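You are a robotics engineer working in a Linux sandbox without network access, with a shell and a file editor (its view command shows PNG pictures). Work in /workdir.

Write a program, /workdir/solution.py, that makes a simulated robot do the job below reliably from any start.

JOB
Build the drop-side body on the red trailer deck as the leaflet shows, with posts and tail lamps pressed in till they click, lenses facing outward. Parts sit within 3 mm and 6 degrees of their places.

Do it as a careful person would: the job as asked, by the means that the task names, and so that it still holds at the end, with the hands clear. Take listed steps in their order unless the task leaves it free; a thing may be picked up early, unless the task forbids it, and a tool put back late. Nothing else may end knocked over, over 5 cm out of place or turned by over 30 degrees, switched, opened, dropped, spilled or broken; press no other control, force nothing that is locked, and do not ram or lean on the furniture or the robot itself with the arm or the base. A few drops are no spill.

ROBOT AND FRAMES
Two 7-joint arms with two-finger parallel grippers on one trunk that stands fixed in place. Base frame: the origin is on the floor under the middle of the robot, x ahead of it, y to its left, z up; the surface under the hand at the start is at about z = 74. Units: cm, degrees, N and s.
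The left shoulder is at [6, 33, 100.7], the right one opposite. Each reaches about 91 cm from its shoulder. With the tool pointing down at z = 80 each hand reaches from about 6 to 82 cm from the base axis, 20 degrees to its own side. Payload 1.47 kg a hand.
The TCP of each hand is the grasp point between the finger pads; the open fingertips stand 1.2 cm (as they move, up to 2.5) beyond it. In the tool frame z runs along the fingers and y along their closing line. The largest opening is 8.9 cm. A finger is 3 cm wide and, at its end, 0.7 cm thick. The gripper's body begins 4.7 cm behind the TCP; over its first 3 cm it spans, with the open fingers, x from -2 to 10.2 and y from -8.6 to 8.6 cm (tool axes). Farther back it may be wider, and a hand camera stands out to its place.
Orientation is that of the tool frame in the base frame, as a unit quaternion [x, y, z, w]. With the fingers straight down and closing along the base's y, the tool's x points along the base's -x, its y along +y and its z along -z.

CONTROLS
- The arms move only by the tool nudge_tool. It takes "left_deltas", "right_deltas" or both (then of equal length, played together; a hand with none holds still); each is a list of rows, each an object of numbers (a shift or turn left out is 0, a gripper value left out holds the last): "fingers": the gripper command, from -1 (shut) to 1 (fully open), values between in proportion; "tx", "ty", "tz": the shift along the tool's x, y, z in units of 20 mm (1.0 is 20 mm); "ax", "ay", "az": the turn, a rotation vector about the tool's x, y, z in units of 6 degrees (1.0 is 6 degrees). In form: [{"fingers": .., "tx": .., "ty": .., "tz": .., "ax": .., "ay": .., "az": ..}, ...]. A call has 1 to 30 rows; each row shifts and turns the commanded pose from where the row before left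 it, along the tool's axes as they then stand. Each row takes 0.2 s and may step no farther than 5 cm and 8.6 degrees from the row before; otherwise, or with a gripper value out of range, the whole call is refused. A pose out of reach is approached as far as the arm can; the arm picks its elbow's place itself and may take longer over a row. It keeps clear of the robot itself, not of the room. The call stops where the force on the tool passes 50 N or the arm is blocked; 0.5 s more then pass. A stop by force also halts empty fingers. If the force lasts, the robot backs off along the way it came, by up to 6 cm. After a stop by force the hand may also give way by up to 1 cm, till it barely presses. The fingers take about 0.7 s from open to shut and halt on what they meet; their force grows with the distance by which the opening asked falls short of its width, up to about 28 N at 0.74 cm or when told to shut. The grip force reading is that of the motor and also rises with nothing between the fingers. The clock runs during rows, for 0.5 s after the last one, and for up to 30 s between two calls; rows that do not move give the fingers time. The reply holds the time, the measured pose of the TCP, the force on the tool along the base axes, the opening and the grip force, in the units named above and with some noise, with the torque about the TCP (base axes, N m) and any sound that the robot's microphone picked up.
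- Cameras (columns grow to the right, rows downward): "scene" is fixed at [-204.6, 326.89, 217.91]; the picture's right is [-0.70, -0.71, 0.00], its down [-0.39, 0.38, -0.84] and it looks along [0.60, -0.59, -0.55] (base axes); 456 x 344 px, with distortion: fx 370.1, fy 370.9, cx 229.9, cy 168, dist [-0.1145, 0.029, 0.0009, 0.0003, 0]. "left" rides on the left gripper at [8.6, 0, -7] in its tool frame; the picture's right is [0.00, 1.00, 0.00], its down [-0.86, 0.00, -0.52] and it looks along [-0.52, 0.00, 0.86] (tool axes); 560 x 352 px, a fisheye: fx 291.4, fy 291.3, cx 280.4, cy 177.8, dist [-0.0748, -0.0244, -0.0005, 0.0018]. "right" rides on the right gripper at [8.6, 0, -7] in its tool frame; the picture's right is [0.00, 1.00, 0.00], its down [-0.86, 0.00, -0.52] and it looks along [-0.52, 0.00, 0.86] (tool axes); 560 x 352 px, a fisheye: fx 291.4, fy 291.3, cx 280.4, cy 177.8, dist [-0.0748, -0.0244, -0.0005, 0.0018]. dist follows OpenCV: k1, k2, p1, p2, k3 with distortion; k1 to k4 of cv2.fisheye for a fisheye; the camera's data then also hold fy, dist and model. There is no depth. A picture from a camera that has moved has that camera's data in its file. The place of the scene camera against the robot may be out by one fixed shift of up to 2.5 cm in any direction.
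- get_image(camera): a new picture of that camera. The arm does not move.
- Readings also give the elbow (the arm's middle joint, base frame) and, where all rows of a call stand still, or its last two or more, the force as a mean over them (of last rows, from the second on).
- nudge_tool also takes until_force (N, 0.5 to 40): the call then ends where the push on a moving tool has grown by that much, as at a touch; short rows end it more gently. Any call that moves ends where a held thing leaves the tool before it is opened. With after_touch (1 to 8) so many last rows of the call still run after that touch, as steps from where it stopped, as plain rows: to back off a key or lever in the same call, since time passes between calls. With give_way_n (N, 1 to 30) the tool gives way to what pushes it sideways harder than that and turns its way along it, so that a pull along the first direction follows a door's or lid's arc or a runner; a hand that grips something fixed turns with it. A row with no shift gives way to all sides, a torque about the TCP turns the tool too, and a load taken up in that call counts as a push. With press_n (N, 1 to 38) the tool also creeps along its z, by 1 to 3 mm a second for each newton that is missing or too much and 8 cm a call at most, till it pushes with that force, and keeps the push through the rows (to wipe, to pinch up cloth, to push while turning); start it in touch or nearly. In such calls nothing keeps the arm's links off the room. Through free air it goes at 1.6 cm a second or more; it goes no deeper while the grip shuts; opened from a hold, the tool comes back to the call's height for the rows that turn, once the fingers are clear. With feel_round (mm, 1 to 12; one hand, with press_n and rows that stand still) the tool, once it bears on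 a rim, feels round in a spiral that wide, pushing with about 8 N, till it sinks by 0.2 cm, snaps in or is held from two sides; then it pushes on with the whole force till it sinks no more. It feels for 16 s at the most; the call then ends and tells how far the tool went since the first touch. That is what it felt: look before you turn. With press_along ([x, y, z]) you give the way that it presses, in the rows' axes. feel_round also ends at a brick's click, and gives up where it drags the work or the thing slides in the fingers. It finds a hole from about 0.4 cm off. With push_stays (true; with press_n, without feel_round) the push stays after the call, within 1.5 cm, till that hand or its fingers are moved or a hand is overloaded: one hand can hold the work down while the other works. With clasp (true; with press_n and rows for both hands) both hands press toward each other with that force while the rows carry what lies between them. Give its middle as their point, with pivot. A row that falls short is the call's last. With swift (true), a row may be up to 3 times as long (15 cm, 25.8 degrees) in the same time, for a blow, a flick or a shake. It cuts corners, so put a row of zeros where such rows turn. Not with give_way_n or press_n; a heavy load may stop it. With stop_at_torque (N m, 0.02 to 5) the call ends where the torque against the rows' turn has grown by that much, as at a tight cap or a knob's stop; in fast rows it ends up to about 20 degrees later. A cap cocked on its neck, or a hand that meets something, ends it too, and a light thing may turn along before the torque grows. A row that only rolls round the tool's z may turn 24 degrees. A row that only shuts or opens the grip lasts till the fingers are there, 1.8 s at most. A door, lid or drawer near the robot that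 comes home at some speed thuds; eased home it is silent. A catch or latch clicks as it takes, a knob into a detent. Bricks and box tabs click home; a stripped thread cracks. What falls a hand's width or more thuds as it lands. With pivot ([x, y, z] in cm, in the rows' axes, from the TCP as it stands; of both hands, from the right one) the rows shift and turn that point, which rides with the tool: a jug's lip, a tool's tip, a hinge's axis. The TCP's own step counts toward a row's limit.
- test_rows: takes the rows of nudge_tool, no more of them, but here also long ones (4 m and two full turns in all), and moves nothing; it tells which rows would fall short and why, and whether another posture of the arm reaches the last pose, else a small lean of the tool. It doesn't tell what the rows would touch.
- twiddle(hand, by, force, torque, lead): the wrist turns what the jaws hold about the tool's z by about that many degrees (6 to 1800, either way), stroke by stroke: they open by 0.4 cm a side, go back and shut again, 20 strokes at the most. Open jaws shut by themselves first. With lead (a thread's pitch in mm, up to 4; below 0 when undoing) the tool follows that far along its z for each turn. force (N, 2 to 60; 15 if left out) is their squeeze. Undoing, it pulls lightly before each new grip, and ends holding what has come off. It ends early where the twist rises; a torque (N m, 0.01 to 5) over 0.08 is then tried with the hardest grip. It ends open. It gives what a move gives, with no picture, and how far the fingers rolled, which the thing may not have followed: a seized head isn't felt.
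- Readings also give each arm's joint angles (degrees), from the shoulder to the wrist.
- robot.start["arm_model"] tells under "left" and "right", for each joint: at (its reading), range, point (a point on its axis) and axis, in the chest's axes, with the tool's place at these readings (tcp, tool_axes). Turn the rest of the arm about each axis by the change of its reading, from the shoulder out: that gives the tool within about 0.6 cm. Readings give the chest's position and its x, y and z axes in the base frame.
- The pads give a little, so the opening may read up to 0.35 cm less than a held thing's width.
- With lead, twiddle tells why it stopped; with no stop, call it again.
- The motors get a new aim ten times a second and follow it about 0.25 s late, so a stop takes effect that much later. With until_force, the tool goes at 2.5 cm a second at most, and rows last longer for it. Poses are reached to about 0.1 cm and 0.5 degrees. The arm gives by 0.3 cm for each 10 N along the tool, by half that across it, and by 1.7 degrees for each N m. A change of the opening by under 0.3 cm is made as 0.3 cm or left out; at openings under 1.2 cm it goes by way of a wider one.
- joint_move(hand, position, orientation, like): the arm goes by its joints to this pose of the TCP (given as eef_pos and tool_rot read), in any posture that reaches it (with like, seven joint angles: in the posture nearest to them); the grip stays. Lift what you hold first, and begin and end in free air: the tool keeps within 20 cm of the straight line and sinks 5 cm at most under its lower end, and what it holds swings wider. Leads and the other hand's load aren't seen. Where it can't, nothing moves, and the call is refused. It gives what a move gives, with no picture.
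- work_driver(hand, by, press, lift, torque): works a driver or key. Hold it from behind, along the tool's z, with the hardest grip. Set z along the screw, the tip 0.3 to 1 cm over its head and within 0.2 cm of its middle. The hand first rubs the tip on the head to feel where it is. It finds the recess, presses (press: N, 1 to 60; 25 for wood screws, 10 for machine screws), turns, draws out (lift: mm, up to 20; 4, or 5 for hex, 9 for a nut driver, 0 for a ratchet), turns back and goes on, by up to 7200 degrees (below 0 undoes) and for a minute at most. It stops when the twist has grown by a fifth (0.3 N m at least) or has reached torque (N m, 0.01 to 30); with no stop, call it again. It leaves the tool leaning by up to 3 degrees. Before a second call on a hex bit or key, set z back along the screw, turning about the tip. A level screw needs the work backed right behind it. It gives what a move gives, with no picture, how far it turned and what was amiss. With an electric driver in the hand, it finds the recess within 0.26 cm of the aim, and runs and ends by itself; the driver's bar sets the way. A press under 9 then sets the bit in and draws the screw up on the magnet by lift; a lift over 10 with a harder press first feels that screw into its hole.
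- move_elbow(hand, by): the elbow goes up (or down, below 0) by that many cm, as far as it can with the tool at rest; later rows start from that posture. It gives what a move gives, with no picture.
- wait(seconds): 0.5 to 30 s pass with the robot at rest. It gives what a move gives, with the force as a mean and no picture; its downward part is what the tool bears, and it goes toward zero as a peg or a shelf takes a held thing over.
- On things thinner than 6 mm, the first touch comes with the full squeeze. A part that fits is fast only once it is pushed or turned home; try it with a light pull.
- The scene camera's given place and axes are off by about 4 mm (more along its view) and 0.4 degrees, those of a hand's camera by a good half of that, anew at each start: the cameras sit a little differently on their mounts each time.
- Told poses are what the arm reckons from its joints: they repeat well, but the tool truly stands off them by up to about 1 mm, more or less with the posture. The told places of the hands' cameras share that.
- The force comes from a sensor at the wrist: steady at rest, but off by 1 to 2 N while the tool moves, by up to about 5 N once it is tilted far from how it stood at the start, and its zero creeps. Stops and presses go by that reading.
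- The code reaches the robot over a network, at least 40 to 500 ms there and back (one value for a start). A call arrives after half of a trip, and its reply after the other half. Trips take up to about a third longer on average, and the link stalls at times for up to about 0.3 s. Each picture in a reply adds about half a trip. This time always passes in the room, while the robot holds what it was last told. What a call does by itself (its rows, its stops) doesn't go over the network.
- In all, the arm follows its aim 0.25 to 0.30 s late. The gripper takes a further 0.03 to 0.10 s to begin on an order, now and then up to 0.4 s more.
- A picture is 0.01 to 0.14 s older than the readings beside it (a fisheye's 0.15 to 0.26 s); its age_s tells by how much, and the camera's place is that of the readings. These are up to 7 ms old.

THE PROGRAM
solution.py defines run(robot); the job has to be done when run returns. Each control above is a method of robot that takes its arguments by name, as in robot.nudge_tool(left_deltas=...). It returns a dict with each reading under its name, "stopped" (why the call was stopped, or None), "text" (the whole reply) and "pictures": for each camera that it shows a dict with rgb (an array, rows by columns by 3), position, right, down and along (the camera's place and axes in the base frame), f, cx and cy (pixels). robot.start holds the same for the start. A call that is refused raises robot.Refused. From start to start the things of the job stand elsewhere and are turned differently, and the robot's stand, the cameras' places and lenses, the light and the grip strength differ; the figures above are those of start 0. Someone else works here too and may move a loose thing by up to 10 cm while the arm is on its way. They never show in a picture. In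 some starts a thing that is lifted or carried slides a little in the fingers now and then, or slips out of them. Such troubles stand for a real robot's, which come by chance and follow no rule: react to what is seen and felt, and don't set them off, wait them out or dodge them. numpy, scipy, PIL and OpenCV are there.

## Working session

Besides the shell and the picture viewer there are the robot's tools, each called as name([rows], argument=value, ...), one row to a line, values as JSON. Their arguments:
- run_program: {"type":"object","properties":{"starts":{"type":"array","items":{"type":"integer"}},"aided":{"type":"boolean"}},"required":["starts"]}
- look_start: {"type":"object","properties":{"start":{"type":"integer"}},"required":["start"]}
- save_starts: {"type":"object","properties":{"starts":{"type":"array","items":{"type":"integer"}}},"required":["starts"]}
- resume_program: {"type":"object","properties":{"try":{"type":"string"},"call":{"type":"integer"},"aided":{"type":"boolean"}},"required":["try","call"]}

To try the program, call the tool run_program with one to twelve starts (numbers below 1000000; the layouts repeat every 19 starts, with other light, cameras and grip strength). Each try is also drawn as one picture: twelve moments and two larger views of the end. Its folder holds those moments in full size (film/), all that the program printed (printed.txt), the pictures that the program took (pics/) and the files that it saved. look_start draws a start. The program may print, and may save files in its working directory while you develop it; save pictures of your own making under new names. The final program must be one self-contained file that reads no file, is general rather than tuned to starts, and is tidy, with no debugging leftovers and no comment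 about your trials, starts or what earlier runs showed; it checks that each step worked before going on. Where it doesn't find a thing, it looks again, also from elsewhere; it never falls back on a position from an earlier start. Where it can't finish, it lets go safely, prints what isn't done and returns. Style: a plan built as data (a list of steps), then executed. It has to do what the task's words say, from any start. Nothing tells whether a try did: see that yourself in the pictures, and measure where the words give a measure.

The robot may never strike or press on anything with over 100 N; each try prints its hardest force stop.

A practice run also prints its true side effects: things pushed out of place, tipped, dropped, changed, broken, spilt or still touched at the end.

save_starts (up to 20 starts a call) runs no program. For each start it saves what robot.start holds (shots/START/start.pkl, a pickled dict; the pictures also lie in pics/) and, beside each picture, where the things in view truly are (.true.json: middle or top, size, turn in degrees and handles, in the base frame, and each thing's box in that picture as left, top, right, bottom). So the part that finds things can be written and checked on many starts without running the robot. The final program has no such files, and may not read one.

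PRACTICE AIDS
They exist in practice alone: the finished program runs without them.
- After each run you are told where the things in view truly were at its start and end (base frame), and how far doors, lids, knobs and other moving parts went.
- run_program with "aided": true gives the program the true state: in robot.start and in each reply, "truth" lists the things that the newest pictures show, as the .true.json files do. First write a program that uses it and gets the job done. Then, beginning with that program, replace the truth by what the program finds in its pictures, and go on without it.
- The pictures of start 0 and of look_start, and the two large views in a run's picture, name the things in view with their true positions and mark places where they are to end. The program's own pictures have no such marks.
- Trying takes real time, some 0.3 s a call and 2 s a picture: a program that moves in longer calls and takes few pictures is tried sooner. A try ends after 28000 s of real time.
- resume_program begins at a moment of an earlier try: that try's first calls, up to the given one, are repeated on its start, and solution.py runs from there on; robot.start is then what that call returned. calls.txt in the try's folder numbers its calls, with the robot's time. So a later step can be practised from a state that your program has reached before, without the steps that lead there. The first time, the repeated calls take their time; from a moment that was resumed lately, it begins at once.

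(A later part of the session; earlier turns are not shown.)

```bash
cd /workdir && cat src/65_scout.py src/62_travel.py
```

```text
# ---------------------------------------------------------------- looking

FROM_ABOVE = ((0, 31), (90, 25), (-90, 25), (-150, 10))  # bearings from the shoulder's side, and leans
ASLANT = ((0, 5), (80, 10))
RESTING = (0.5, 0.5, 0.03, 0.05, 0.05, 3.0)  # the freedoms of a thing on the table
SINKING = (0.06, 0.02, 0.25, 0.2, 1.5, 0.2)  # and those of a part between the fingers
SEATED = (0.15, 0.15, 0.1, 1.0, 1.0, 1.5)  # those of a fitted part
SLIDING = (0.45, 0.05, 0.45, 0.5, 4.0, 0.5)
SURE, LIKELY, FAINT = 0.3, 0.19, 0.04  # merits of a sighting


def gaze(arm, point, span, bearing, lean):
    """The tool's pose from which its camera looks at the point from so far away."""
    tool = turn(z=bearing) @ turn(y=lean) @ DOWN
    camera = tool @ arm.mount
    return moved(tool, np.asarray(point) - span * camera[:3, 2] - camera[:3, 3])


def level(T, rests):
    """The pose nearest to T in which the thing lies exactly as in one of these rests."""
    rest = min((rest for rest, _ in rests), key=lambda rest: np.linalg.norm(rest[2] - T[2]))
    return pose((T[0, 3], T[1, 3], rest[2, 3]), (turn(z=heading(T @ inverse(rest))) @ rest)[:3, :3])


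def square(centre, half):
    """An area of the table around a point."""
    return centre[:2] + [(-half, -half), (half, half)]


class Scout:
    """Keeps the bench true to what the cameras show."""

    def __init__(self, bench, pilot):
        self.bench, self.pilot, self.clutter = bench, pilot, None

    def glance(self, arm, tool):
        """A view from this pose, in which the hand's load counts as part of the fingers."""
        if arm.partner.load is None:
            self.pilot.park(arm.partner)
        if arm.load is None and arm.opening < WIDE_OPEN - 0.5:
            if hand_body(WIDE_OPEN).at(arm.T).touches(self.pilot.room_for(arm), 1.0):
                self.pilot.travel(arm, tool)
            arm.set_fingers(WIDE_OPEN)
        self.pilot.travel(arm, tool)
        view = arm.look()
        if arm.load is not None:
            view.fingers = Solids.join([view.fingers, arm.load.kind.shape.solids.at(arm.load.T)])
        return view

    def look_around(self, arm, point, span, angles=FROM_ABOVE):
        """Views of a point from several sides, each from as near as the hand can get."""
        inward = (arm.kinematics.shoulder - point) * (1, 1, 0)
        body, views = Body.join([arm.body, hand_body(WIDE_OPEN)]), []
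        for bearing, lean in angles:
            bearing += np.degrees(np.arctan2(inward[1], inward[0]))
            retreats = sorted(itertools.product(range(0, 31, 3), (0, 6, 12), (0, 5, 10, 16)), key=sum)
            tools = [gaze(arm, point + pull * unit(inward) + (0, aside, 0), span + back, bearing, lean)
                     for pull, aside, back in retreats]
            room = self.bench.room(without=[arm.load])
            free = (tool for tool, strain in zip(tools, arm.kinematics.solve(tools)[1])
                    if strain < 15 and not body.at(tool).touches(room, 4.0))
            with suppress(Trouble):
                views += [self.glance(arm, tool) for tool in itertools.islice(free, 1)]
        return views

    def side_view(self, arm, part, leans=(31, 10)):
        """A view across a long part, which shows both of its ends."""
        inward = arm.kinematics.shoulder - part.centre
        bearing = (heading(part.T) - np.degrees(np.arctan2(inward[1], inward[0]))) % 180 - 90
        for lean in leans:
            for view in self.look_around(arm, part.centre, 25, [(bearing, lean)]):
                return view
        raise Trouble("there is no view of the %s" % part.kind.name)

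    def flank_view(self, arm, part):
        """A slanting view of either flank of a long part that the other hand holds."""
        options = sorted(itertools.product((0, 5, 11), (0, -20, 20, -40, 40), (-20, -5, -35), (90, -90)),
                         key=lambda option: option[0] + abs(option[1]) / 5 + abs(option[2] + 20) / 5)
        tools = [gaze(arm, part.centre, 25 + back, heading(part.T) + side + askew, lean)
                 for back, askew, lean, side in options]
        room, body = self.pilot.room_for(arm), hand_body(WIDE_OPEN)
        free = (tool for tool, strain in zip(tools, arm.kinematics.solve(tools)[1])
                if strain < 15 and not body.at(tool).touches(room, 3.0))
        for tool in itertools.islice(free, 4):
            with suppress(Trouble):
                return self.glance(arm, tool)
        raise Trouble("there is no view of the %s" % part.kind.name)

    def overview(self, span=44):
        """Views that cover the whole work area."""
        views = []
        for arm in self.bench.arms:
            for x, y, lean in ((66, 36, 22), (58, 8, 31)):
                with suppress(Trouble):
                    views.append(self.glance(arm, gaze(arm, (x, y * arm.side, TABLE_Z), span, 180, lean)))
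        return views

    def locate(self, sightings, shape, views, area, sure, likely):
        """The best sighting's pose, or None.  Unless it is sure, it gets closer looks, which join the views."""
        doubted = []
        for fit in sightings(views, area) if views else []:
            centre = carry(fit.T, shape.centre)
            if fit.merit > sure:
                return fit.T
            if fit.merit > FAINT and len(doubted) < 3 and all(np.linalg.norm(centre - place) > 5 for place in doubted):
                doubted.append(centre)
                views += self.look_around(self.scout_for(centre), centre, 23, ASLANT)
                closer = sightings(best_views(views, centre, 4), square(centre, 8 + 1.5 * shape.radius))
                again = verify(shape, fit.T, SEATED, views, self.bench.scenery(), (5, 3, 2))
                fit = max([again.doubted(0.8)] + closer, key=lambda fit: fit.merit)
                if fit.merit > likely:
                    return fit.T
        return None

    def discover(self, kind, views):
        """Adds a thing of this kind to the bench; the list of views grows if it takes more looks."""
        def sightings(views, area):
            return search(ColourMap(views, self.bench.solids(), area), shape, rests, kind.colours)

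        shape = Shape.group([(kind.shape, np.eye(4))] + [(part.shape, T) for part, T in kind.load])
        for rests, span in ((kind.lying(TABLE_Z)[:1], 38), (kind.lying(TABLE_Z), 50), (kind.lying(TABLE_Z), None)):
            T = self.locate(sightings, shape, views, WORK_AREA, SURE, LIKELY)
            if T is not None:
                return self.bench.add(kind, level(T, rests))
            views += self.overview(span) if span else []
        raise Impasse("the %s is nowhere to be seen" % kind.name)

    def survey(self, pictures):
        """Finds the deck, calibrates the cameras on it, and then finds everything else."""
        bench = self.bench
        views = [View(arm.hand, pictures[arm.hand], arm.T, arm.mount, arm.balance) for arm in bench.arms]
        views += self.overview()
        deck = bench.deck = self.discover(DECK, views)
        close = [view for arm in bench.arms[::-1] for view in self.look_around(arm, deck.T[:3, 3], 29)]
        others = Solids.join([TABLE, DECK.shape.solids.subset(slice(3)).at(deck.T)])
        freedom = (0.3, 0.3, 0.03, 0.1, 0.1, 0.5)
        right_way_round = max((deck.T @ side for side in BOTH_SIDES),
                              key=lambda T: verify(LEDGES, T, freedom, views + close, others, (5, 3, 2)).support)
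        T, mounts = calibrate(right_way_round, close)
        deck.put(T, None)
        for viewer in views + bench.arms:
            viewer.mount = mounts.get(viewer.hand, viewer.mount)
        views += close
        for kind in (COMB, POST_BLOCK, BOW_RACK, POLE_REST):
            self.discover(kind, views)
        bench.add(LEAFLET, find_leaflet(views, bench.solids()).T)
        bench.clutter = Clutter(views, bench.solids()).pieces()
        for kind in (TOOLBOX, LAMP, LAMP, EXTINGUISHER, LAMP_BLOCK):
            self.discover(kind, views)
        self.clutter = Clutter(views, bench.solids())
        bench.clutter = self.clutter.pieces()

    def scout_for(self, point):
        """The arm that is to look at a point: the one that is busy anyway, else the nearer one."""
        return min(self.bench.arms, key=lambda arm: (arm.load is None, np.linalg.norm(arm.kinematics.shoulder - point)))

    def find_again(self, thing):
        """Searches for a thing that has been moved or dropped: first nearby, then all over the table."""
        def sightings(views, area):
            colour_map = ColourMap(views, known, area)
            return search(colour_map, shape, rests, kind.colours, tumbled=kind.entry > 0, socket=socket)

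        bench, kind, shape = self.bench, thing.kind, self.bench.shape_of(thing)
        known = bench.scenery(without=bench.family(thing) + bench.loads)
        centre = np.r_[thing.centre[:2], TABLE_Z + 2]
        views = self.look_around(self.scout_for(centre), centre, 32, FROM_ABOVE[:3])
        socket = thing.socket and thing.socket[0].T @ thing.socket[1]
        if thing.socket:
            fit = verify(shape, socket, (0.3, 0.3, 0.3, 2, 2, 3), views, known, (5, 3, 2))
            taken = any(other.kind is kind and distance(other.T, fit.T) < 1 for other in bench.others([thing]))
            if not taken and fit.merit > LIKELY and fit.good(0.45 if kind is POLE else 0.6):
                return thing.put(fit.T, thing.socket[0])
        rests = [rest for height in (bench.floors(centre) if kind.entry else [TABLE_Z]) for rest in kind.lying(height)]
        nearby = square(centre, 16 + shape.radius)
        for area, span, likely in ((nearby, 44, SURE), (WORK_AREA, 36, SURE), (WORK_AREA, None, LIKELY)):
            T = self.locate(sightings, shape, views, area, np.inf if kind.entry else SURE, likely)
            if T is not None:
                if distance(T, thing.T) < 0.5:
                    thing.clarity *= 0.7
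                flat = level(T, rests)
                leans = kind.entry and shape.offset(flat, T) > 0.3
                return self.note_place(thing, T if leans else flat, views)
            views += self.overview(span) if span else []
        raise Impasse("the %s is nowhere to be seen" % kind.name)

    def note_place(self, thing, T, views):
        """Puts a thing where it was found, and learns what room it has.  A standing panel is seen from the side."""
        if thing.kind.marks:
            T = max((T, T @ UPSIDE_DOWN), key=lambda T: T[:3, 2] @ thing.T[:3, 2])
        thing.put(T, None)
        for view in views:
            self.clutter.carve(view, self.bench.solids())
        self.bench.clutter = self.clutter.pieces()
        views = best_views(views, thing.centre, 4)
        if thing.kind.marks and abs(T[2, 1]) < 0.7:
            with suppress(Trouble):
                views.append(self.side_view(self.scout_for(thing.centre), thing, (-15, 0)))
        self.turn_upright(thing, views)

    def turn_upright(self, thing, views):
        """A loose panel's outline does not tell its top from its foot; its markings do."""
        if thing.kind.marks and uprightness(thing.kind, thing.T, [self.sight(view, thing) for view in views]) < -0.02:
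            thing.put(thing.T @ UPSIDE_DOWN, thing.parent)

    def sight(self, view, thing):
        """A view with all that it shows besides this thing and what that bears."""
        partner = next(arm for arm in self.bench.arms if arm.hand != view.hand)
        return view, Solids.join([self.bench.solids(without=self.bench.family(thing)), view.fingers, partner.solids])

    def refit(self, view, thing, freedom, pivot, reaches=(6, 3, 2), offset=np.eye(4)):
        """The fit, in one view, of a thing with all that it bears."""
        shape, sight = self.bench.shape_of(thing), self.sight(view, thing)
        fit = fit_shape(shape, thing.T @ pivot @ offset @ inverse(pivot), freedom, [sight], reaches, pivot)
        if thing.kind is POLE:  # only its caps tell where it lies lengthwise, and its gleaming outline is faint
            along = cap_offset(fit.T, *sight)
            if abs(along) > 0.45:
                fit = fit_shape(shape, fit.T @ shift(along), freedom, [sight], reaches, pivot)
            fit.support *= 1.35
        return fit

    def is_there(self, view, part, fit, support, tint=0.5):
        """Whether the view shows both the edges and the colours of a part where a fit has it."""
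        return fit.good(support) and colour_agreement(part.kind.shape, fit.T, [self.sight(view, part)])[0] > tint

    def confirm(self, view, thing, point):
        """Corrects the pose of a thing on the table around a point of it.  If it is gone, calls the move off."""
        fit = self.refit(view, thing, RESTING, inverse(thing.T) @ pose(point), (12, 6, 3, 2))
        if thing.kind.entry and thing.kind is not POLE:
            known = Solids.join([self.bench.solids(without=[thing]), view.fingers])
            rest = shift(*-thing.T[:2, 3]) @ thing.T
            colour_map = ColourMap([view], known, square(point, 5))
            rivals = search(colour_map, thing.kind.shape, [(rest, 360)], thing.kind.colours, 4)
            rivals = [rival for rival in rivals if rival.support > fit.support + 0.03 and rival.good()]
            fit = max([fit] + rivals, key=lambda fit: fit.support)
        if not fit.good(thing.clarity):
            thing.lose()
            raise Trouble("the %s was not where it had been" % thing.kind.name)
        before = thing.T
        thing.put(thing.kind.twin_near(fit.T, before), thing.parent)
        self.turn_upright(thing, [view])
        if thing.kind.shape.offset(thing.T, before) > 1.0:
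            raise Trouble("the %s lies otherwise than it seemed" % thing.kind.name)

    def confirm_part(self, view, part):
        """The same for a part wherever it is: loose, in a holder, on the deck or in the other hand."""
        if part.parent is None:
            return self.confirm(view, part, part.centre)
        if isinstance(part.parent, Thing):
            self.confirm(view, part.parent, part.centre)
        elif not self.refit(view, part, (0.3, 0.15, 0.05, 0.5, 0.5, 2), pose(part.kind.shape.centre)).good(0.5):
            self.refit_load(view, part.parent)
        freedom = (0.02 if part.kind is POLE else 0.3, 0.15, 0.05, 0.5, 0.5, 2)
        fit = self.refit(view, part, freedom, pose(part.kind.shape.centre))
        if fit.good(0.4):
            part.put(fit.T, part.parent)
        elif isinstance(part.parent, Thing):
            part.lose()
            raise Trouble("the %s was not in its place" % part.kind.name)

    def refit_load(self, view, arm, in_doubt=False):
        """Corrects the pose of a part that has sunk or swung between the fingers; True if it may have moved."""
        def sunk_fits(drops, swings):
            return [self.refit(view, part, SINKING, pinch @ turn(y=slope), offset=shift(z=drop) @ turn(y=swing))
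                    for slope in slopes for drop in drops for swing in swings]

        def slip_of(fit):
            return six_of(inverse(part.T @ pinch) @ fit.T @ pinch)

        def worth(fit):
            return fit.support - 0.3 * np.linalg.norm(slip_of(fit)[:3]) - 0.008 * abs(slip_of(fit)[4])

        part, pinch = arm.load, arm.load.kind.pinch(arm.grip)
        slopes = {max(-20, round(np.degrees(np.arctan2(-T[2, 0], -T[2, 2])), -1)) for T in (arm.T, arm.took_at)}
        fits = [fit for fit in sunk_fits((0, 0.35, 0.7, 1.1), [0]) if fit.good(0.4)]
        if not part.kind.is_long and (in_doubt or not any(fit.good(0.62) for fit in fits)):
            swung = sunk_fits((0, 0.7), (-27, -21, -15, -10, -5, 5, 10, 15, 21, 27))
            fits += [fit for fit in swung if self.is_there(view, part, fit, 0.5 if in_doubt else 0.7)]
        if not fits:
            return True
        slip = slip_of(max(fits, key=worth))
        slid = np.linalg.norm(slip[:3]) > 0.25 or abs(slip[4]) > 2.5
        part.put(part.T @ pinch @ twist(slip if slid else 0.3 * slip) @ inverse(pinch), arm)
        return slid or not any(fit.good(0.5) for fit in fits)

    def confirm_load(self, view, arm, in_doubt=False):
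        """Checks how a part sits in the hand.  A long one is seen only edge on: in doubt, the other hand looks."""
        if (self.refit_load(view, arm, in_doubt) or in_doubt) and arm.load.kind.is_long:
            self.confirm_from_side(arm)

    def confirm_from_side(self, arm):
        """Corrects the pose of a held part by a view of the other hand, which the deck ties to this one's."""
        part, deck = arm.load, self.bench.deck
        with suppress(Trouble):
            view = self.flank_view(arm.partner, part)
            seen = self.refit(view, deck, (0.3, 0.3, 0.2, 0.2, 0.2, 1), inverse(deck.T) @ pose(part.centre))
            if seen.good(0.45, 60):
                view.tool = deck.T @ inverse(seen.T) @ view.tool
            fit = self.refit(view, part, SLIDING, arm.grip.tool, (12, 8, 5, 3, 2))
            if not fit.good(0.6):
                swung = [self.refit(view, part, SLIDING, arm.grip.tool, (9, 5, 3, 2), shift(x, 0, z) @ turn(y=swing))
                         for x, z in ((0, 0), (-0.8, 0.6), (0.8, 0.6)) for swing in range(-35, 36, 7)]
                better = [other for other in swung if self.is_there(view, part, other, fit.support + 0.05)]
                fit = max([fit] + better, key=lambda fit: fit.support)
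            if self.is_there(view, part, fit, 0.45):
                part.put(fit.T, arm)
        self.pilot.park(arm.partner)
        if part.lost:
            raise Trouble("the %s slipped out of the fingers" % part.kind.name)

    def misfit(self, view, part):
        """How far a part is off the pose that it should have, in cm and degrees.  Corrects that pose."""
        self.confirm(view, part.parent or part, part.centre)
        should, pivot = part.T, pose(part.kind.shape.centre)
        if part.kind is POLE:
            fit = self.refit(view, part, (0.8, 0.3, 0.1, 1.5, 1.5, 2), pivot, (10, 6, 3, 2))
        else:
            fit = self.refit(view, part, (0.1, 0.25, 0.2, 1.5, 1.5, 2), pivot)
        if not self.is_there(view, part, fit, 0.35):
            part.lose()
            raise Trouble("the %s is not in its place" % part.kind.name)
        part.put(fit.T, part.parent)
        off = (inverse(should @ pivot) @ fit.T @ pivot)[:3, 3]
        return np.linalg.norm(off * (1, 0.3, 0.3) if part.kind is POLE else off), angle_between(fit.T, should)

    def sightings_on_seat(self, part, views):
        """Fits of a part on its seat, view by view: first in the given views, then in new ones, which join them."""
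        def closer_views():
            for angles in FROM_ABOVE:
                for view in self.look_around(self.scout_for(part.centre), part.centre, 27, [angles]):
                    self.confirm(view, self.bench.deck, part.centre)
                    views.append(view)
                    yield view

        for view in itertools.chain(best_views(views, part.centre, 3), closer_views()):
            yield view, self.refit(view, part, SEATED, pose(part.kind.shape.centre), (4, 3, 2))

    def inspect(self):
        """Looks the trailer over.  A part that is not clicked in counts as lost if no view shows it on its seat."""
        views = []
        for part in [thing for thing in self.bench.things if thing.seat is not None and not thing.kind.clicks]:
            in_sight = False
            for view, fit in self.sightings_on_seat(part, views):
                in_sight |= fit.good(0.0)
                if self.is_there(view, part, fit, 0.5, 0.25):
                    break
            else:
                if in_sight:
                    print("The %s has come loose." % part.kind.name)
                    part.lose()


# ---------------------------------------------------------------- getting about

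TRUNK = Shape.of([block(ANY, (-20, 14), 24, (60, 150))], 4.0).body
LEEWAY = 0.5  # how far a travelling hand keeps off things if it can


def straight(A, B):
    """Poses along the straight way from A to B."""
    count = 1 + int(max(distance(A, B) / 1.5, angle_between(A, B) / 10))
    return [between(A, B, (i + 1) / count) for i in range(count)]


def stays_clear(body, room, poses, margin):
    """Whether a body that goes through these poses keeps this margin once it has gained it."""
    return not any(itertools.dropwhile(bool, (body.at(T).touches(room, margin) for T in poses)))


class Pilot:
    """Takes a hand from place to place without touching anything."""

    def __init__(self, bench):
        self.bench = bench

    def room_for(self, arm):
        other_hand = hand_body(round(arm.partner.opening, 1)).at(arm.partner.T)
        return Body.join([self.bench.room(without=[arm.load]), other_hand])

    @staticmethod
    def aloft(arm, T, height, pull):
        """The pose T, raised till all that the hand bears is at this height, and drawn in to within easy reach."""
        T = moved(T, UP * max(0.0, height - arm.body.at(T).points[:, 2].min()))
        inward = np.array([44 - T[0, 3], 22 * arm.side - T[1, 3], 0])
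        poses = [moved(T, unit(inward) * min(by, np.linalg.norm(inward))) for by in pull + np.arange(0, 40, 2)]
        joints, strain = arm.kinematics.solve(poses)
        best = int(np.argmin(np.maximum(strain, 15)))
        return poses[best], joints[best], np.isfinite(strain[best])

    def ways(self, arm, target):
        """Poses over the hand and over its target, with the posture there, between which it can swing freely."""
        room, body = self.room_for(arm), arm.body
        with_trunk = Body.join([room, TRUNK])
        detours = sorted(itertools.product((0, 12), (0, 8, 16, 28), (3, 8, 15)), key=sum)
        for margins, (back, pull, rise) in itertools.product(((LEEWAY, LEEWAY / 2, 0), (0,)), detours):
            ends = [self.aloft(arm, T @ shift(z=-back), self.bench.top() + rise, pull) for T in (arm.aim, target)]
            (first, here, _), (last, there, reached) = ends
            if abs(here - arm.joints).max() > 60:
                here = arm.joints
            swing = arm.kinematics.forward(np.linspace(here, there, 3 + int(abs(there - here).max() / 8)))[0]
            legs = [arm.aim] + straight(arm.aim, first), [target] + straight(target, last)
            if (reached and not any(body.at(T).touches(with_trunk, 1.5) for T in swing[1:])
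                    and all(stays_clear(body, room, leg, margin) for leg in legs for margin in margins)):
                yield first, last, there

    def travel(self, arm, target):
        """Brings the hand to the target, which lies in free air."""
        near = distance(arm.aim, target) < 12 and angle_between(arm.aim, target) < 20
        if not near or any(arm.body.at(T).touches(self.room_for(arm), LEEWAY) for T in straight(arm.aim, target)):
            for first, last, posture in self.ways(arm, target):
                if distance(arm.aim, first) > 0.5:
                    arm.slide(first, pace=2.5)
                if arm.swing(last, posture):
                    break
            else:
                raise Trouble("there is no clear way for the %s hand" % arm.hand)
        for _ in range(2):
            before = arm.aim
            there = distance(before, target) < 0.05 and angle_between(before, target) < 0.3
            if not there and not arm.slide(target, until_force=7):
                arm.slide(before, pace=2.0)
                raise Trouble("the %s hand met something on its way" % arm.hand)

    def park(self, arm):
        if distance(arm.T, arm.berth) > 1:
            self.travel(arm, arm.berth)
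```

run_program(starts=[108,109,110,111,112,113,114,115])

```text
start 108: the program ran to its end; ended at 996 s after 451 calls; force stops 1, the hardest at 50 N; side effects: none; picture: runs/043_start108/film.png
truly, at the start (base frame, cm): trailer deck middle [56.9, -1.0, 76.3], turned -79.0 degrees; side panel middle [61.2, 32.8, 77.1], turned -90.0 degrees; side panel middle [64.5, 32.8, 77.1], turned -90.0 degrees; side panel middle [67.8, 32.8, 77.1], turned -90.0 degrees; side panel middle [71.1, 32.8, 77.1], turned -90.0 degrees; striped tailgate middle [74.4, 32.8, 77.1], turned -90.0 degrees; headboard middle [77.7, 32.8, 78.2], turned -90.0 degrees; roof bow middle [48.7, -39.5, 79.0], turned -59.0 degrees; roof bow middle [52.2, -37.4, 79.0], turned -59.0 degrees; roof bow middle [55.6, -35.4, 79.0], turned -59.0 degrees; ridge pole middle [75.9, 4.2, 77.4], turned -92.0 degrees; model toolbox middle [54.0, 42.9, 75.5], turned 97.0 degrees; model fire extinguisher middle [85.8, 24.9, 76.1], turned 14.0 degrees; body post middle [68.9, -30.0, 78.5], turned -106.0 degrees; body post middle [73.6, -31.4, 78.5], turned -106.0 degrees; body post middle [67.6, -34.6, 78.5], turned -106.0 degrees
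truly, at the end (base frame, cm): trailer deck middle [56.9, -1.0, 76.3], turned -79.0 degrees; side panel middle [47.6, 4.8, 80.9], turned 102.0 degrees; side panel middle [63.3, 8.0, 80.9], turned 102.0 degrees; side panel middle [50.8, -10.9, 80.9], turned 102.0 degrees; side panel middle [66.4, -7.7, 80.9], turned 102.0 degrees; striped tailgate middle [60.2, -17.2, 80.9], turned 12.0 degrees; headboard middle [53.9, 14.2, 82.0], turned -168.0 degrees; roof bow middle [57.1, -1.5, 87.8], turned 12.0 degrees; roof bow middle [60.3, -17.2, 87.8], turned -169.0 degrees; roof bow middle [53.8, 14.1, 87.8], turned -168.0 degrees; ridge pole middle [57.0, -1.6, 91.2], turned -78.0 degrees; model toolbox middle [50.6, 17.6, 79.3], turned 102.0 degrees; model fire extinguisher middle [57.4, 19.0, 79.9], turned 116.0 degrees; body post middle [64.9, 0.1, 81.1], turned -79.0 degrees; body post middle [61.7, 15.8, 81.1], turned -169.0 degrees; body post middle [49.2, -3.1, 81.1], turned -79.0 degrees
Trying again: the fingers missed the tail lamp
Trying again: the tail lamp was not where it had been

start 109: the program ran to its end; ended at 1150 s after 500 calls; force stops 0; side effects: none; picture: runs/043_start109/film.png
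truly, at the start (base frame, cm): trailer deck middle [62.0, 0.7, 76.3], turned -90.0 degrees; side panel middle [63.8, 33.9, 77.1], turned -99.0 degrees; side panel middle [67.1, 33.4, 77.1], turned -99.0 degrees; side panel middle [70.4, 32.9, 77.1], turned -99.0 degrees; side panel middle [73.6, 32.4, 77.1], turned -99.0 degrees; striped tailgate middle [76.9, 31.9, 77.1], turned -99.0 degrees; headboard middle [80.1, 31.4, 78.2], turned -99.0 degrees; roof bow middle [49.7, -32.4, 79.0], turned -91.0 degrees; roof bow middle [53.7, -32.5, 79.0], turned -91.0 degrees; roof bow middle [57.7, -32.6, 79.0], turned -91.0 degrees; ridge pole middle [77.9, -4.4, 77.4], turned -86.0 degrees; model toolbox middle [40.0, 21.7, 75.5], turned 58.0 degrees; model fire extinguisher middle [70.9, 45.6, 76.1], turned 64.0 degrees; body post middle [71.7, -27.0, 78.5], turned -115.0 degrees; body post middle [76.1, -29.0, 78.5], turned -115.0 degrees; body post middle [69.7, -31.3, 78.5], turned -115.0 degrees
truly, at the end (base frame, cm): trailer deck middle [62.0, 0.7, 76.3], turned -90.0 degrees; side panel middle [53.9, 8.2, 80.9], turned 90.0 degrees; side panel middle [53.9, -7.7, 80.9], turned -91.0 degrees; side panel middle [70.0, 8.1, 80.9], turned -90.0 degrees; side panel middle [69.9, -7.8, 80.9], turned 90.0 degrees; striped tailgate middle [61.9, -15.8, 80.9], turned 180.0 degrees; headboard middle [62.0, 16.2, 82.0], turned 0.0 degrees; roof bow middle [61.9, 0.2, 87.8], turned 0.0 degrees; roof bow middle [61.8, -15.7, 87.8], turned 180.0 degrees; roof bow middle [62.0, 16.2, 87.8], turned 0.0 degrees; ridge pole middle [61.9, 0.2, 91.2], turned -90.0 degrees; model toolbox middle [59.6, 20.3, 79.3], turned -90.0 degrees; model fire extinguisher middle [66.6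, 20.1, 79.9], turned -86.0 degrees; body post middle [69.9, -15.8, 81.1], turned 90.0 degrees; body post middle [70.0, 16.2, 81.1], turned -90.0 degrees; body post middle [53.9, -15.8, 81.1], turned 0.0 degrees
Trying again: the side panel does not sit right
Trying again: the pole rest was not where it had been

start 110: the program ran to its end; ended at 1344 s after 584 calls; force stops 0; side effects: none; picture: runs/043_start110/film.png
truly, at the start (base frame, cm): trailer deck middle [48.5, -2.6, 76.3], turned 26.0 degrees; side panel middle [62.4, 29.7, 77.1], turned -107.0 degrees; side panel middle [65.6, 28.8, 77.1], turned -107.0 degrees; side panel middle [68.7, 27.9, 77.1], turned -107.0 degrees; side panel middle [71.9, 26.9, 77.1], turned -107.0 degrees; striped tailgate middle [75.0, 26.0, 77.1], turned -107.0 degrees; headboard middle [78.2, 25.0, 78.2], turned -107.0 degrees; roof bow middle [50.5, -38.7, 79.0], turned -57.0 degrees; roof bow middle [53.9, -36.6, 79.0], turned -57.0 degrees; roof bow middle [57.2, -34.4, 79.0], turned -57.0 degrees; ridge pole middle [75.8, -12.9, 77.4], turned -90.0 degrees; model toolbox middle [44.1, 26.8, 75.5], turned -85.0 degrees; model fire extinguisher middle [49.0, 22.9, 76.1], turned 91.0 degrees; body post middle [73.1, -37.8, 78.5], turned -92.0 degrees; body post middle [77.9, -37.9, 78.5], turned -92.0 degrees; body post middle [72.9, -42.6, 78.5], turned -92.0 degrees
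truly, at the end (base frame, cm): trailer deck middle [48.5, -2.5, 76.3], turned 26.0 degrees; side panel middle [45.1, -12.9, 80.9], turned -154.0 degrees; side panel middle [38.3, 1.5, 80.9], turned 26.0 degrees; side panel middle [59.6, -6.1, 80.9], turned 26.0 degrees; side panel middle [52.7, 8.4, 80.9], turned 26.0 degrees; striped tailgate middle [63.3, 4.6, 80.9], turned 116.0 degrees; headboard middle [34.5, -9.2, 82.0], turned -65.0 degrees; roof bow middle [34.5, -9.3, 87.8], turned 116.0 degrees; roof bow middle [48.9, -2.3, 87.8], turned -64.0 degrees; roof bow middle [63.4, 4.6, 87.8], turned -64.0 degrees; ridge pole middle [48.9, -2.4, 91.2], turned -154.0 degrees; model toolbox middle [32.0, -13.2, 79.3], turned 26.0 degrees; model fire extinguisher middle [29.0, -6.9, 79.9], turned 147.0 degrees; body post middle [52.4, -9.5, 81.1], turned 26.0 degrees; body post middle [59.9, 11.8, 81.1], turned -64.0 degrees; body post middle [31.0, -2.0, 81.1], turned -64.0 degrees
Trying again: the tail lamp had to be pulled into the open
Trying again: the tailgate is not in its place
Trying again: the tailgate was not in its place
Trying again: the tailgate was not where it had been
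Trying again: the tailgate was not in its place
Trying again: the tailgate was not in its place

start 111: the program ran to its end; ended at 931 s after 434 calls; force stops 0; side effects: none; picture: runs/043_start111/film.png
truly, at the start (base frame, cm): trailer deck middle [47.7, -7.0, 76.3], turned 43.0 degrees; side panel middle [61.3, 28.0, 77.1], turned -93.0 degrees; side panel middle [64.6, 27.9, 77.1], turned -93.0 degrees; side panel middle [67.9, 27.7, 77.1], turned -93.0 degrees; side panel middle [71.2, 27.5, 77.1], turned -93.0 degrees; striped tailgate middle [74.5, 27.3, 77.1], turned -93.0 degrees; headboard middle [77.7, 27.2, 78.2], turned -93.0 degrees; roof bow middle [46.1, -41.0, 79.0], turned -106.0 degrees; roof bow middle [50.0, -42.0, 79.0], turned -106.0 degrees; roof bow middle [53.8, -43.1, 79.0], turned -106.0 degrees; ridge pole middle [75.9, -11.7, 77.4], turned -93.0 degrees; model toolbox middle [52.2, 43.8, 75.5], turned 90.0 degrees; model fire extinguisher middle [74.1, 41.4, 76.1], turned -172.0 degrees; body post middle [66.7, -37.4, 78.5], turned -88.0 degrees; body post middle [71.5, -37.2, 78.5], turned -88.0 degrees; body post middle [66.9, -42.2, 78.5], turned -88.0 degrees
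truly, at the end (base frame, cm): trailer deck middle [47.7, -6.9, 76.3], turned 42.0 degrees; side panel middle [47.5, -17.9, 80.9], turned -138.0 degrees; side panel middle [36.7, -6.1, 80.9], turned -138.0 degrees; side panel middle [59.3, -7.1, 80.9], turned -138.0 degrees; side panel middle [48.6, 4.7, 80.9], turned -138.0 degrees; headboard middle [36.2, -17.3, 82.0], turned 132.0 degrees; roof bow middle [36.2, -17.3, 87.8], turned -48.0 degrees; roof bow middle [48.0, -6.5, 87.8], turned 132.0 degrees; roof bow middle [59.9, 4.2, 87.8], turned 132.0 degrees; ridge pole middle [48.1, -6.5, 91.2], turned -138.0 degrees; model toolbox middle [34.9, -21.9, 79.3], turned -137.0 degrees; model fire extinguisher middle [30.3, -16.7, 79.9], turned -142.0 degrees; body post middle [41.6, -23.3, 81.1], turned -48.0 degrees; body post middle [53.4, -12.5, 81.1], turned -48.0 degrees; body post middle [42.7, -0.7, 81.1], turned -138.0 degrees; body post middle [30.8, -11.4, 81.1], turned -48.0 degrees

start 112: the program ran to its end; ended at 1452 s after 644 calls; force stops 0; side effects: none; picture: runs/043_start112/film.png
truly, at the start (base frame, cm): trailer deck middle [45.5, -23.6, 76.3], turned 177.0 degrees; side panel middle [63.3, 19.4, 77.1], turned -83.0 degrees; side panel middle [66.6, 19.8, 77.1], turned -83.0 degrees; side panel middle [69.9, 20.2, 77.1], turned -83.0 degrees; side panel middle [73.2, 20.6, 77.1], turned -83.0 degrees; striped tailgate middle [76.4, 21.0, 77.1], turned -83.0 degrees; headboard middle [79.7, 21.4, 78.2], turned -83.0 degrees; roof bow middle [52.7, -49.9, 79.0], turned -74.0 degrees; roof bow middle [56.5, -48.8, 79.0], turned -74.0 degrees; roof bow middle [60.3, -47.7, 79.0], turned -74.0 degrees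; ridge pole middle [71.7, -16.8, 77.4], turned -94.0 degrees; model toolbox middle [38.3, -9.6, 75.5], turned 89.0 degrees; model fire extinguisher middle [40.1, 8.8, 76.1], turned -86.0 degrees; body post middle [71.7, -41.6, 78.5], turned -75.0 degrees; body post middle [76.3, -40.3, 78.5], turned -75.0 degrees; body post middle [72.9, -46.2, 78.5], turned -75.0 degrees
truly, at the end (base frame, cm): trailer deck middle [45.5, -23.6, 76.3], turned 176.0 degrees; side panel middle [36.5, -31.0, 80.9], turned 177.0 degrees; side panel middle [37.5, -15.0, 80.9], turned 177.0 degrees; side panel middle [53.5, -16.0, 80.9], turned -4.0 degrees; side panel middle [52.5, -32.1, 80.9], turned -4.0 degrees; striped tailgate middle [29.0, -22.5, 80.9], turned -94.0 degrees; headboard middle [61.0, -24.5, 82.0], turned -94.0 degrees; roof bow middle [61.0, -24.5, 87.8], turned -94.0 degrees; roof bow middle [44.9, -23.5, 87.8], turned 87.0 degrees; roof bow middle [29.0, -22.5, 87.8], turned -94.0 degrees; ridge pole middle [45.1, -23.4, 91.2], turned -4.0 degrees; model toolbox middle [65.0, -22.3, 79.3], turned 176.0 degrees; body post middle [61.4, -16.5, 81.1], turned -4.0 degrees; body post middle [44.5, -31.5, 81.1], turned 86.0 degrees; body post middle [60.4, -32.5, 81.1], turned -3.0 degrees; body post middle [29.5, -14.5, 81.1], turned 176.0 degrees
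Trying again: the side panel slipped out of the fingers
Trying again: the side panel does not sit right
Trying again: the side panel had to be pulled into the open
Trying again: the tailgate is not in its place
The side panel has come loose.
Trying again: the ridge pole does not sit right

start 113: the program ran to its end; ended at 1107 s after 493 calls; force stops 1, the hardest at 50 N; side effects: none; picture: runs/043_start113/film.png
truly, at the start (base frame, cm): trailer deck middle [54.0, -14.5, 76.3], turned -15.0 degrees; side panel middle [66.8, 26.0, 77.1], turned -87.0 degrees; side panel middle [70.0, 26.2, 77.1], turned -87.0 degrees; side panel middle [73.3, 26.4, 77.1], turned -87.0 degrees; side panel middle [76.6, 26.6, 77.1], turned -87.0 degrees; striped tailgate middle [79.9, 26.8, 77.1], turned -87.0 degrees; headboard middle [83.2, 27.0, 78.2], turned -87.0 degrees; roof bow middle [52.4, -40.4, 79.0], turned -97.0 degrees; roof bow middle [56.4, -40.9, 79.0], turned -97.0 degrees; roof bow middle [60.3, -41.4, 79.0], turned -97.0 degrees; ridge pole middle [81.6, -12.4, 77.4], turned -88.0 degrees; model toolbox middle [39.6, 31.8, 75.5], turned 179.0 degrees; model fire extinguisher middle [55.7, 36.9, 76.1], turned -148.0 degrees; body post middle [71.5, -49.1, 78.5], turned -101.0 degrees; body post middle [76.2, -50.0, 78.5], turned -101.0 degrees; tail lamp middle [48.3, 43.2, 74.6], turned 88.0 degrees
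truly, at the end (base frame, cm): trailer deck middle [54.0, -14.5, 76.3], turned -15.0 degrees; side panel middle [44.7, -20.3, 80.9], turned 165.0 degrees; side panel middle [48.7, -4.8, 80.9], turned 165.0 degrees; side panel middle [64.3, -9.0, 80.9], turned -15.0 degrees; side panel middle [60.2, -24.4, 80.9], turned -15.0 degrees; striped tailgate middle [69.9, -18.8, 80.9], turned -105.0 degrees; headboard middle [39.0, -10.6, 82.0], turned 75.0 degrees; roof bow middle [39.0, -10.5, 87.8], turned -105.0 degrees; roof bow middle [54.4, -14.7, 87.8], turned 75.0 degrees; roof bow middle [70.0, -18.8, 87.8], turned 75.0 degrees; ridge pole middle [54.4, -14.7, 91.2], turned -15.0 degrees; model toolbox middle [34.5, -11.9, 79.3], turned 165.0 degrees; model fire extinguisher middle [36.3, -5.1, 79.9], turned 138.0 degrees; body post middle [56.5, -6.9, 81.1], turned 165.0 degrees; body post middle [36.9, -18.3, 81.1], turned 165.0 degrees; body post middle [52.4, -22.4, 81.1], turned 75.0 degrees
Trying again: the roof bow slipped out of the fingers

start 114: the program ran to its end; ended at 972 s after 439 calls; force stops 0; side effects: none; picture: runs/043_start114/film.png
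truly, at the start (base frame, cm): trailer deck middle [62.3, -5.4, 76.3], turned -91.0 degrees; side panel middle [65.9, 35.2, 77.1], turned -118.0 degrees; side panel middle [68.8, 33.7, 77.1], turned -118.0 degrees; side panel middle [71.8, 32.2, 77.1], turned -118.0 degrees; side panel middle [74.7, 30.6, 77.1], turned -118.0 degrees; striped tailgate middle [77.6, 29.1, 77.1], turned -118.0 degrees; headboard middle [80.6, 27.6, 78.2], turned -118.0 degrees; roof bow middle [43.6, -37.4, 79.0], turned -127.0 degrees; roof bow middle [46.8, -39.8, 79.0], turned -127.0 degrees; roof bow middle [50.1, -42.1, 79.0], turned -127.0 degrees; ridge pole middle [75.6, -11.1, 77.4], turned -88.0 degrees; model toolbox middle [48.6, 38.8, 75.5], turned -99.0 degrees; model fire extinguisher middle [35.7, 36.0, 76.1], turned -87.0 degrees; body post middle [73.9, -40.4, 78.5], turned -98.0 degrees; body post middle [67.8, -49.2, 78.5], turned -98.0 degrees; tail lamp middle [80.9, 16.6, 74.6], turned -171.0 degrees
truly, at the end (base frame, cm): trailer deck middle [62.3, -5.4, 76.3], turned -91.0 degrees; side panel middle [54.4, 2.1, 80.9], turned -91.0 degrees; side panel middle [54.1, -13.9, 80.9], turned -91.0 degrees; side panel middle [70.3, 2.0, 80.9], turned 89.0 degrees; side panel middle [70.2, -14.0, 80.9], turned 89.0 degrees; striped tailgate middle [62.0, -21.9, 80.9], turned 179.0 degrees; headboard middle [62.4, 10.1, 82.0], turned 179.0 degrees; roof bow middle [62.2, -6.0, 87.8], turned -1.0 degrees; roof bow middle [62.1, -22.0, 87.8], turned 179.0 degrees; roof bow middle [62.5, 10.0, 87.8], turned 179.0 degrees; ridge pole middle [62.2, -6.1, 91.2], turned -91.0 degrees; model toolbox middle [60.1, 14.1, 79.3], turned -91.0 degrees; model fire extinguisher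 middle [67.1, 13.9, 79.9], turned -88.0 degrees; body post middle [54.0, -21.8, 81.1], turned -90.0 degrees; body post middle [70.5, 9.9, 81.1], turned -1.0 degrees; body post middle [54.3, -5.8, 81.1], turned -91.0 degrees

start 115: the program ran to its end; ended at 952 s after 451 calls; force stops 1, the hardest at 50 N; side effects: none; picture: runs/043_start115/film.png
truly, at the start (base frame, cm): trailer deck middle [59.1, -11.0, 76.3], turned -90.0 degrees; side panel middle [61.2, 22.8, 77.1], turned -90.0 degrees; side panel middle [64.5, 22.8, 77.1], turned -90.0 degrees; side panel middle [67.8, 22.8, 77.1], turned -90.0 degrees; side panel middle [71.1, 22.8, 77.1], turned -90.0 degrees; striped tailgate middle [74.4, 22.8, 77.1], turned -90.0 degrees; headboard middle [77.7, 22.8, 78.2], turned -90.0 degrees; roof bow middle [45.7, -48.7, 79.0], turned -83.0 degrees; roof bow middle [49.7, -48.2, 79.0], turned -83.0 degrees; roof bow middle [53.7, -47.8, 79.0], turned -83.0 degrees; ridge pole middle [76.1, -16.1, 77.4], turned -99.0 degrees; model toolbox middle [34.5, 5.1, 75.5], turned 94.0 degrees; model fire extinguisher middle [74.3, 6.8, 76.1], turned 143.0 degrees; body post middle [68.8, -43.4, 78.5], turned -106.0 degrees; body post middle [73.4, -44.7, 78.5], turned -106.0 degrees; body post middle [67.5, -48.0, 78.5], turned -106.0 degrees
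truly, at the end (base frame, cm): trailer deck middle [59.1, -11.0, 76.3], turned -90.0 degrees; side panel middle [51.1, -3.5, 80.9], turned 90.0 degrees; side panel middle [51.1, -19.5, 80.9], turned -90.0 degrees; side panel middle [67.1, -3.4, 80.9], turned 90.0 degrees; side panel middle [67.1, -19.5, 80.9], turned -90.0 degrees; striped tailgate middle [59.3, -27.5, 80.9], turned 0.0 degrees; headboard middle [59.0, 4.4, 82.0], turned 0.0 degrees; roof bow middle [59.0, 4.4, 87.8], turned 0.0 degrees; roof bow middle [59.2, -11.6, 87.8], turned 0.0 degrees; roof bow middle [59.3, -27.6, 87.8], turned 0.0 degrees; ridge pole middle [59.2, -11.7, 91.2], turned -90.0 degrees; model toolbox middle [56.6, 8.5, 79.3], turned 90.0 degrees; model fire extinguisher middle [63.6, 8.5, 79.9], turned -127.0 degrees; body post middle [67.1, -11.5, 81.1], turned -89.0 degrees; body post middle [67.0, 4.5, 81.1], turned -90.0 degrees; body post middle [51.1, -11.6, 81.1], turned -90.0 degrees
Trying again: the post slipped out of the fingers
```

```bash
cd /workdir && for s in 108 109 110 111 112 113 114 115; do echo $s snaps $(grep -c -i snap runs/043_start$s/log.txt); done; for s in 108 113 115; do grep -n -B4 -A3 -E "passed 50|50 N|limit" runs/043_start$s/log.txt | cut -c1-260 | head -12; echo; done
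```

```text
108 snaps 8
109 snaps 8
110 snaps 8
111 snaps 8
112 snaps 8
113 snaps 8
114 snaps 8
115 snaps 8
350-   #238 t533 r slide [68.02 -15.60 86.45] e [0.01 0.06 0.06] 0.3 F [0. 1. 0.] w1.60  
351-   #239 t535 r slide u5 [68.01 -15.63 85.04] e [-0.00 0.03 1.85] 0.3 F [ 1.  1. -0.] w1.60 stopped in row 8 (right): UF 
352-   #240 t541 r slide p8 [67.87 -15.63 84.05] e [-0.14 0.03 -0.99] 0.7 F [1. 0. 1.] w1.60 stopped in row 4 (right): it sank and bears again, or is held from two sides; cp is now the measured one 
353-  inserted True [-0.14 0.03 0.26]
354:   #241 t547 r slide u26 [68.05 -15.56 81.64] e [0.18 0.07 1.59] 0.4 F [-0.  0.  2.] w1.60 stopped in row 27 (right): the force on the tool passed its limit at 50 N (the readings are from after the stop); cp is now the measured one snap
355-   #242 t548 r fing3.2 [68.05 -15.59 81.52] e [0.00 -0.03 -0.12] 0.2 F [1. 1. 0.] w3.25  
356-   #243 t550 r slide [65.96 -15.58 89.45] e [-0.05 -0.04 -0.19] 0.0 F [ 0.  0. -0.] w3.25  
357-== resume at 243

201-   #136 t292 r slide [40.87 -3.04 86.64] e [-0.01 -0.01 -0.02] 0.3 F [-0. -0.  0.] w1.58  
202-   #137 t295 r slide u5 [40.91 -2.95 85.17] e [0.03 0.08 1.71] 0.2 F [ 0.  2. -0.] w1.58 stopped in row 8 (right): UF 
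203-   #138 t313 r slide p8 [41.19 -2.72 84.11] e [0.31 0.31 -1.07] 1.6 F [-9. -7.  9.] w1.58  
204-  inserted True [0.31 0.31 0.05]
205:   #139 t318 r slide u26 [41.69 -3.01 81.29] e [0.50 -0.29 1.18] 0.9 F [0. 1. 0.] w1.58 stopped in row 26 (right): the force on the tool passed its limit at 50 N (the readings are from after the stop); cp is now the measured one snap
206-   #140 t320 r fing3.2 [41.76 -2.98 81.27] e [0.07 0.03 -0.02] 0.1 F [-0.  0.  0.] w3.20  
207-   #141 t322 r slide [39.73 -2.93 89.26] e [-0.00 0.05 -0.03] 0.2 F [-0. -0.  0.] w3.20  
208-== resume at 141

317-   #211 t454 r slide [67.05 -11.57 86.49] e [-0.00 0.01 0.02] 0.4 F [-0.  1. -0.] w1.60  
318-   #212 t456 r slide u5 [67.16 -11.64 84.99] e [0.11 -0.06 1.72] 0.3 F [-0.  0. -1.] w1.60 stopped in row 8 (right): UF 
319-   #213 t474 r slide p8 [67.29 -11.48 83.99] e [0.24 0.10 -0.99] 1.2 F [-10.   1.  10.] w1.60  
320-  inserted True [0.24 0.10 0.12]
321:   #214 t477 r slide u26 [67.22 -11.53 83.41] e [-0.07 -0.05 3.42] 0.1 F [-5. -3.  4.] w1.60 stopped in row 12 (right): the force on the tool passed its limit at 50 N (the readings are from after the stop); cp is now the measured one snap
322-   #215 t478 r fing3.2 [67.19 -11.53 83.40] e [-0.03 0.00 -0.01] 0.2 F [ 0.  0. -0.] w3.23  
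323-   #216 t480 r slide [65.37 -11.54 91.29] e [0.10 0.03 -0.12] 0.2 F [ 0.  1. -1.] w3.23  
324-== resume at 216
```

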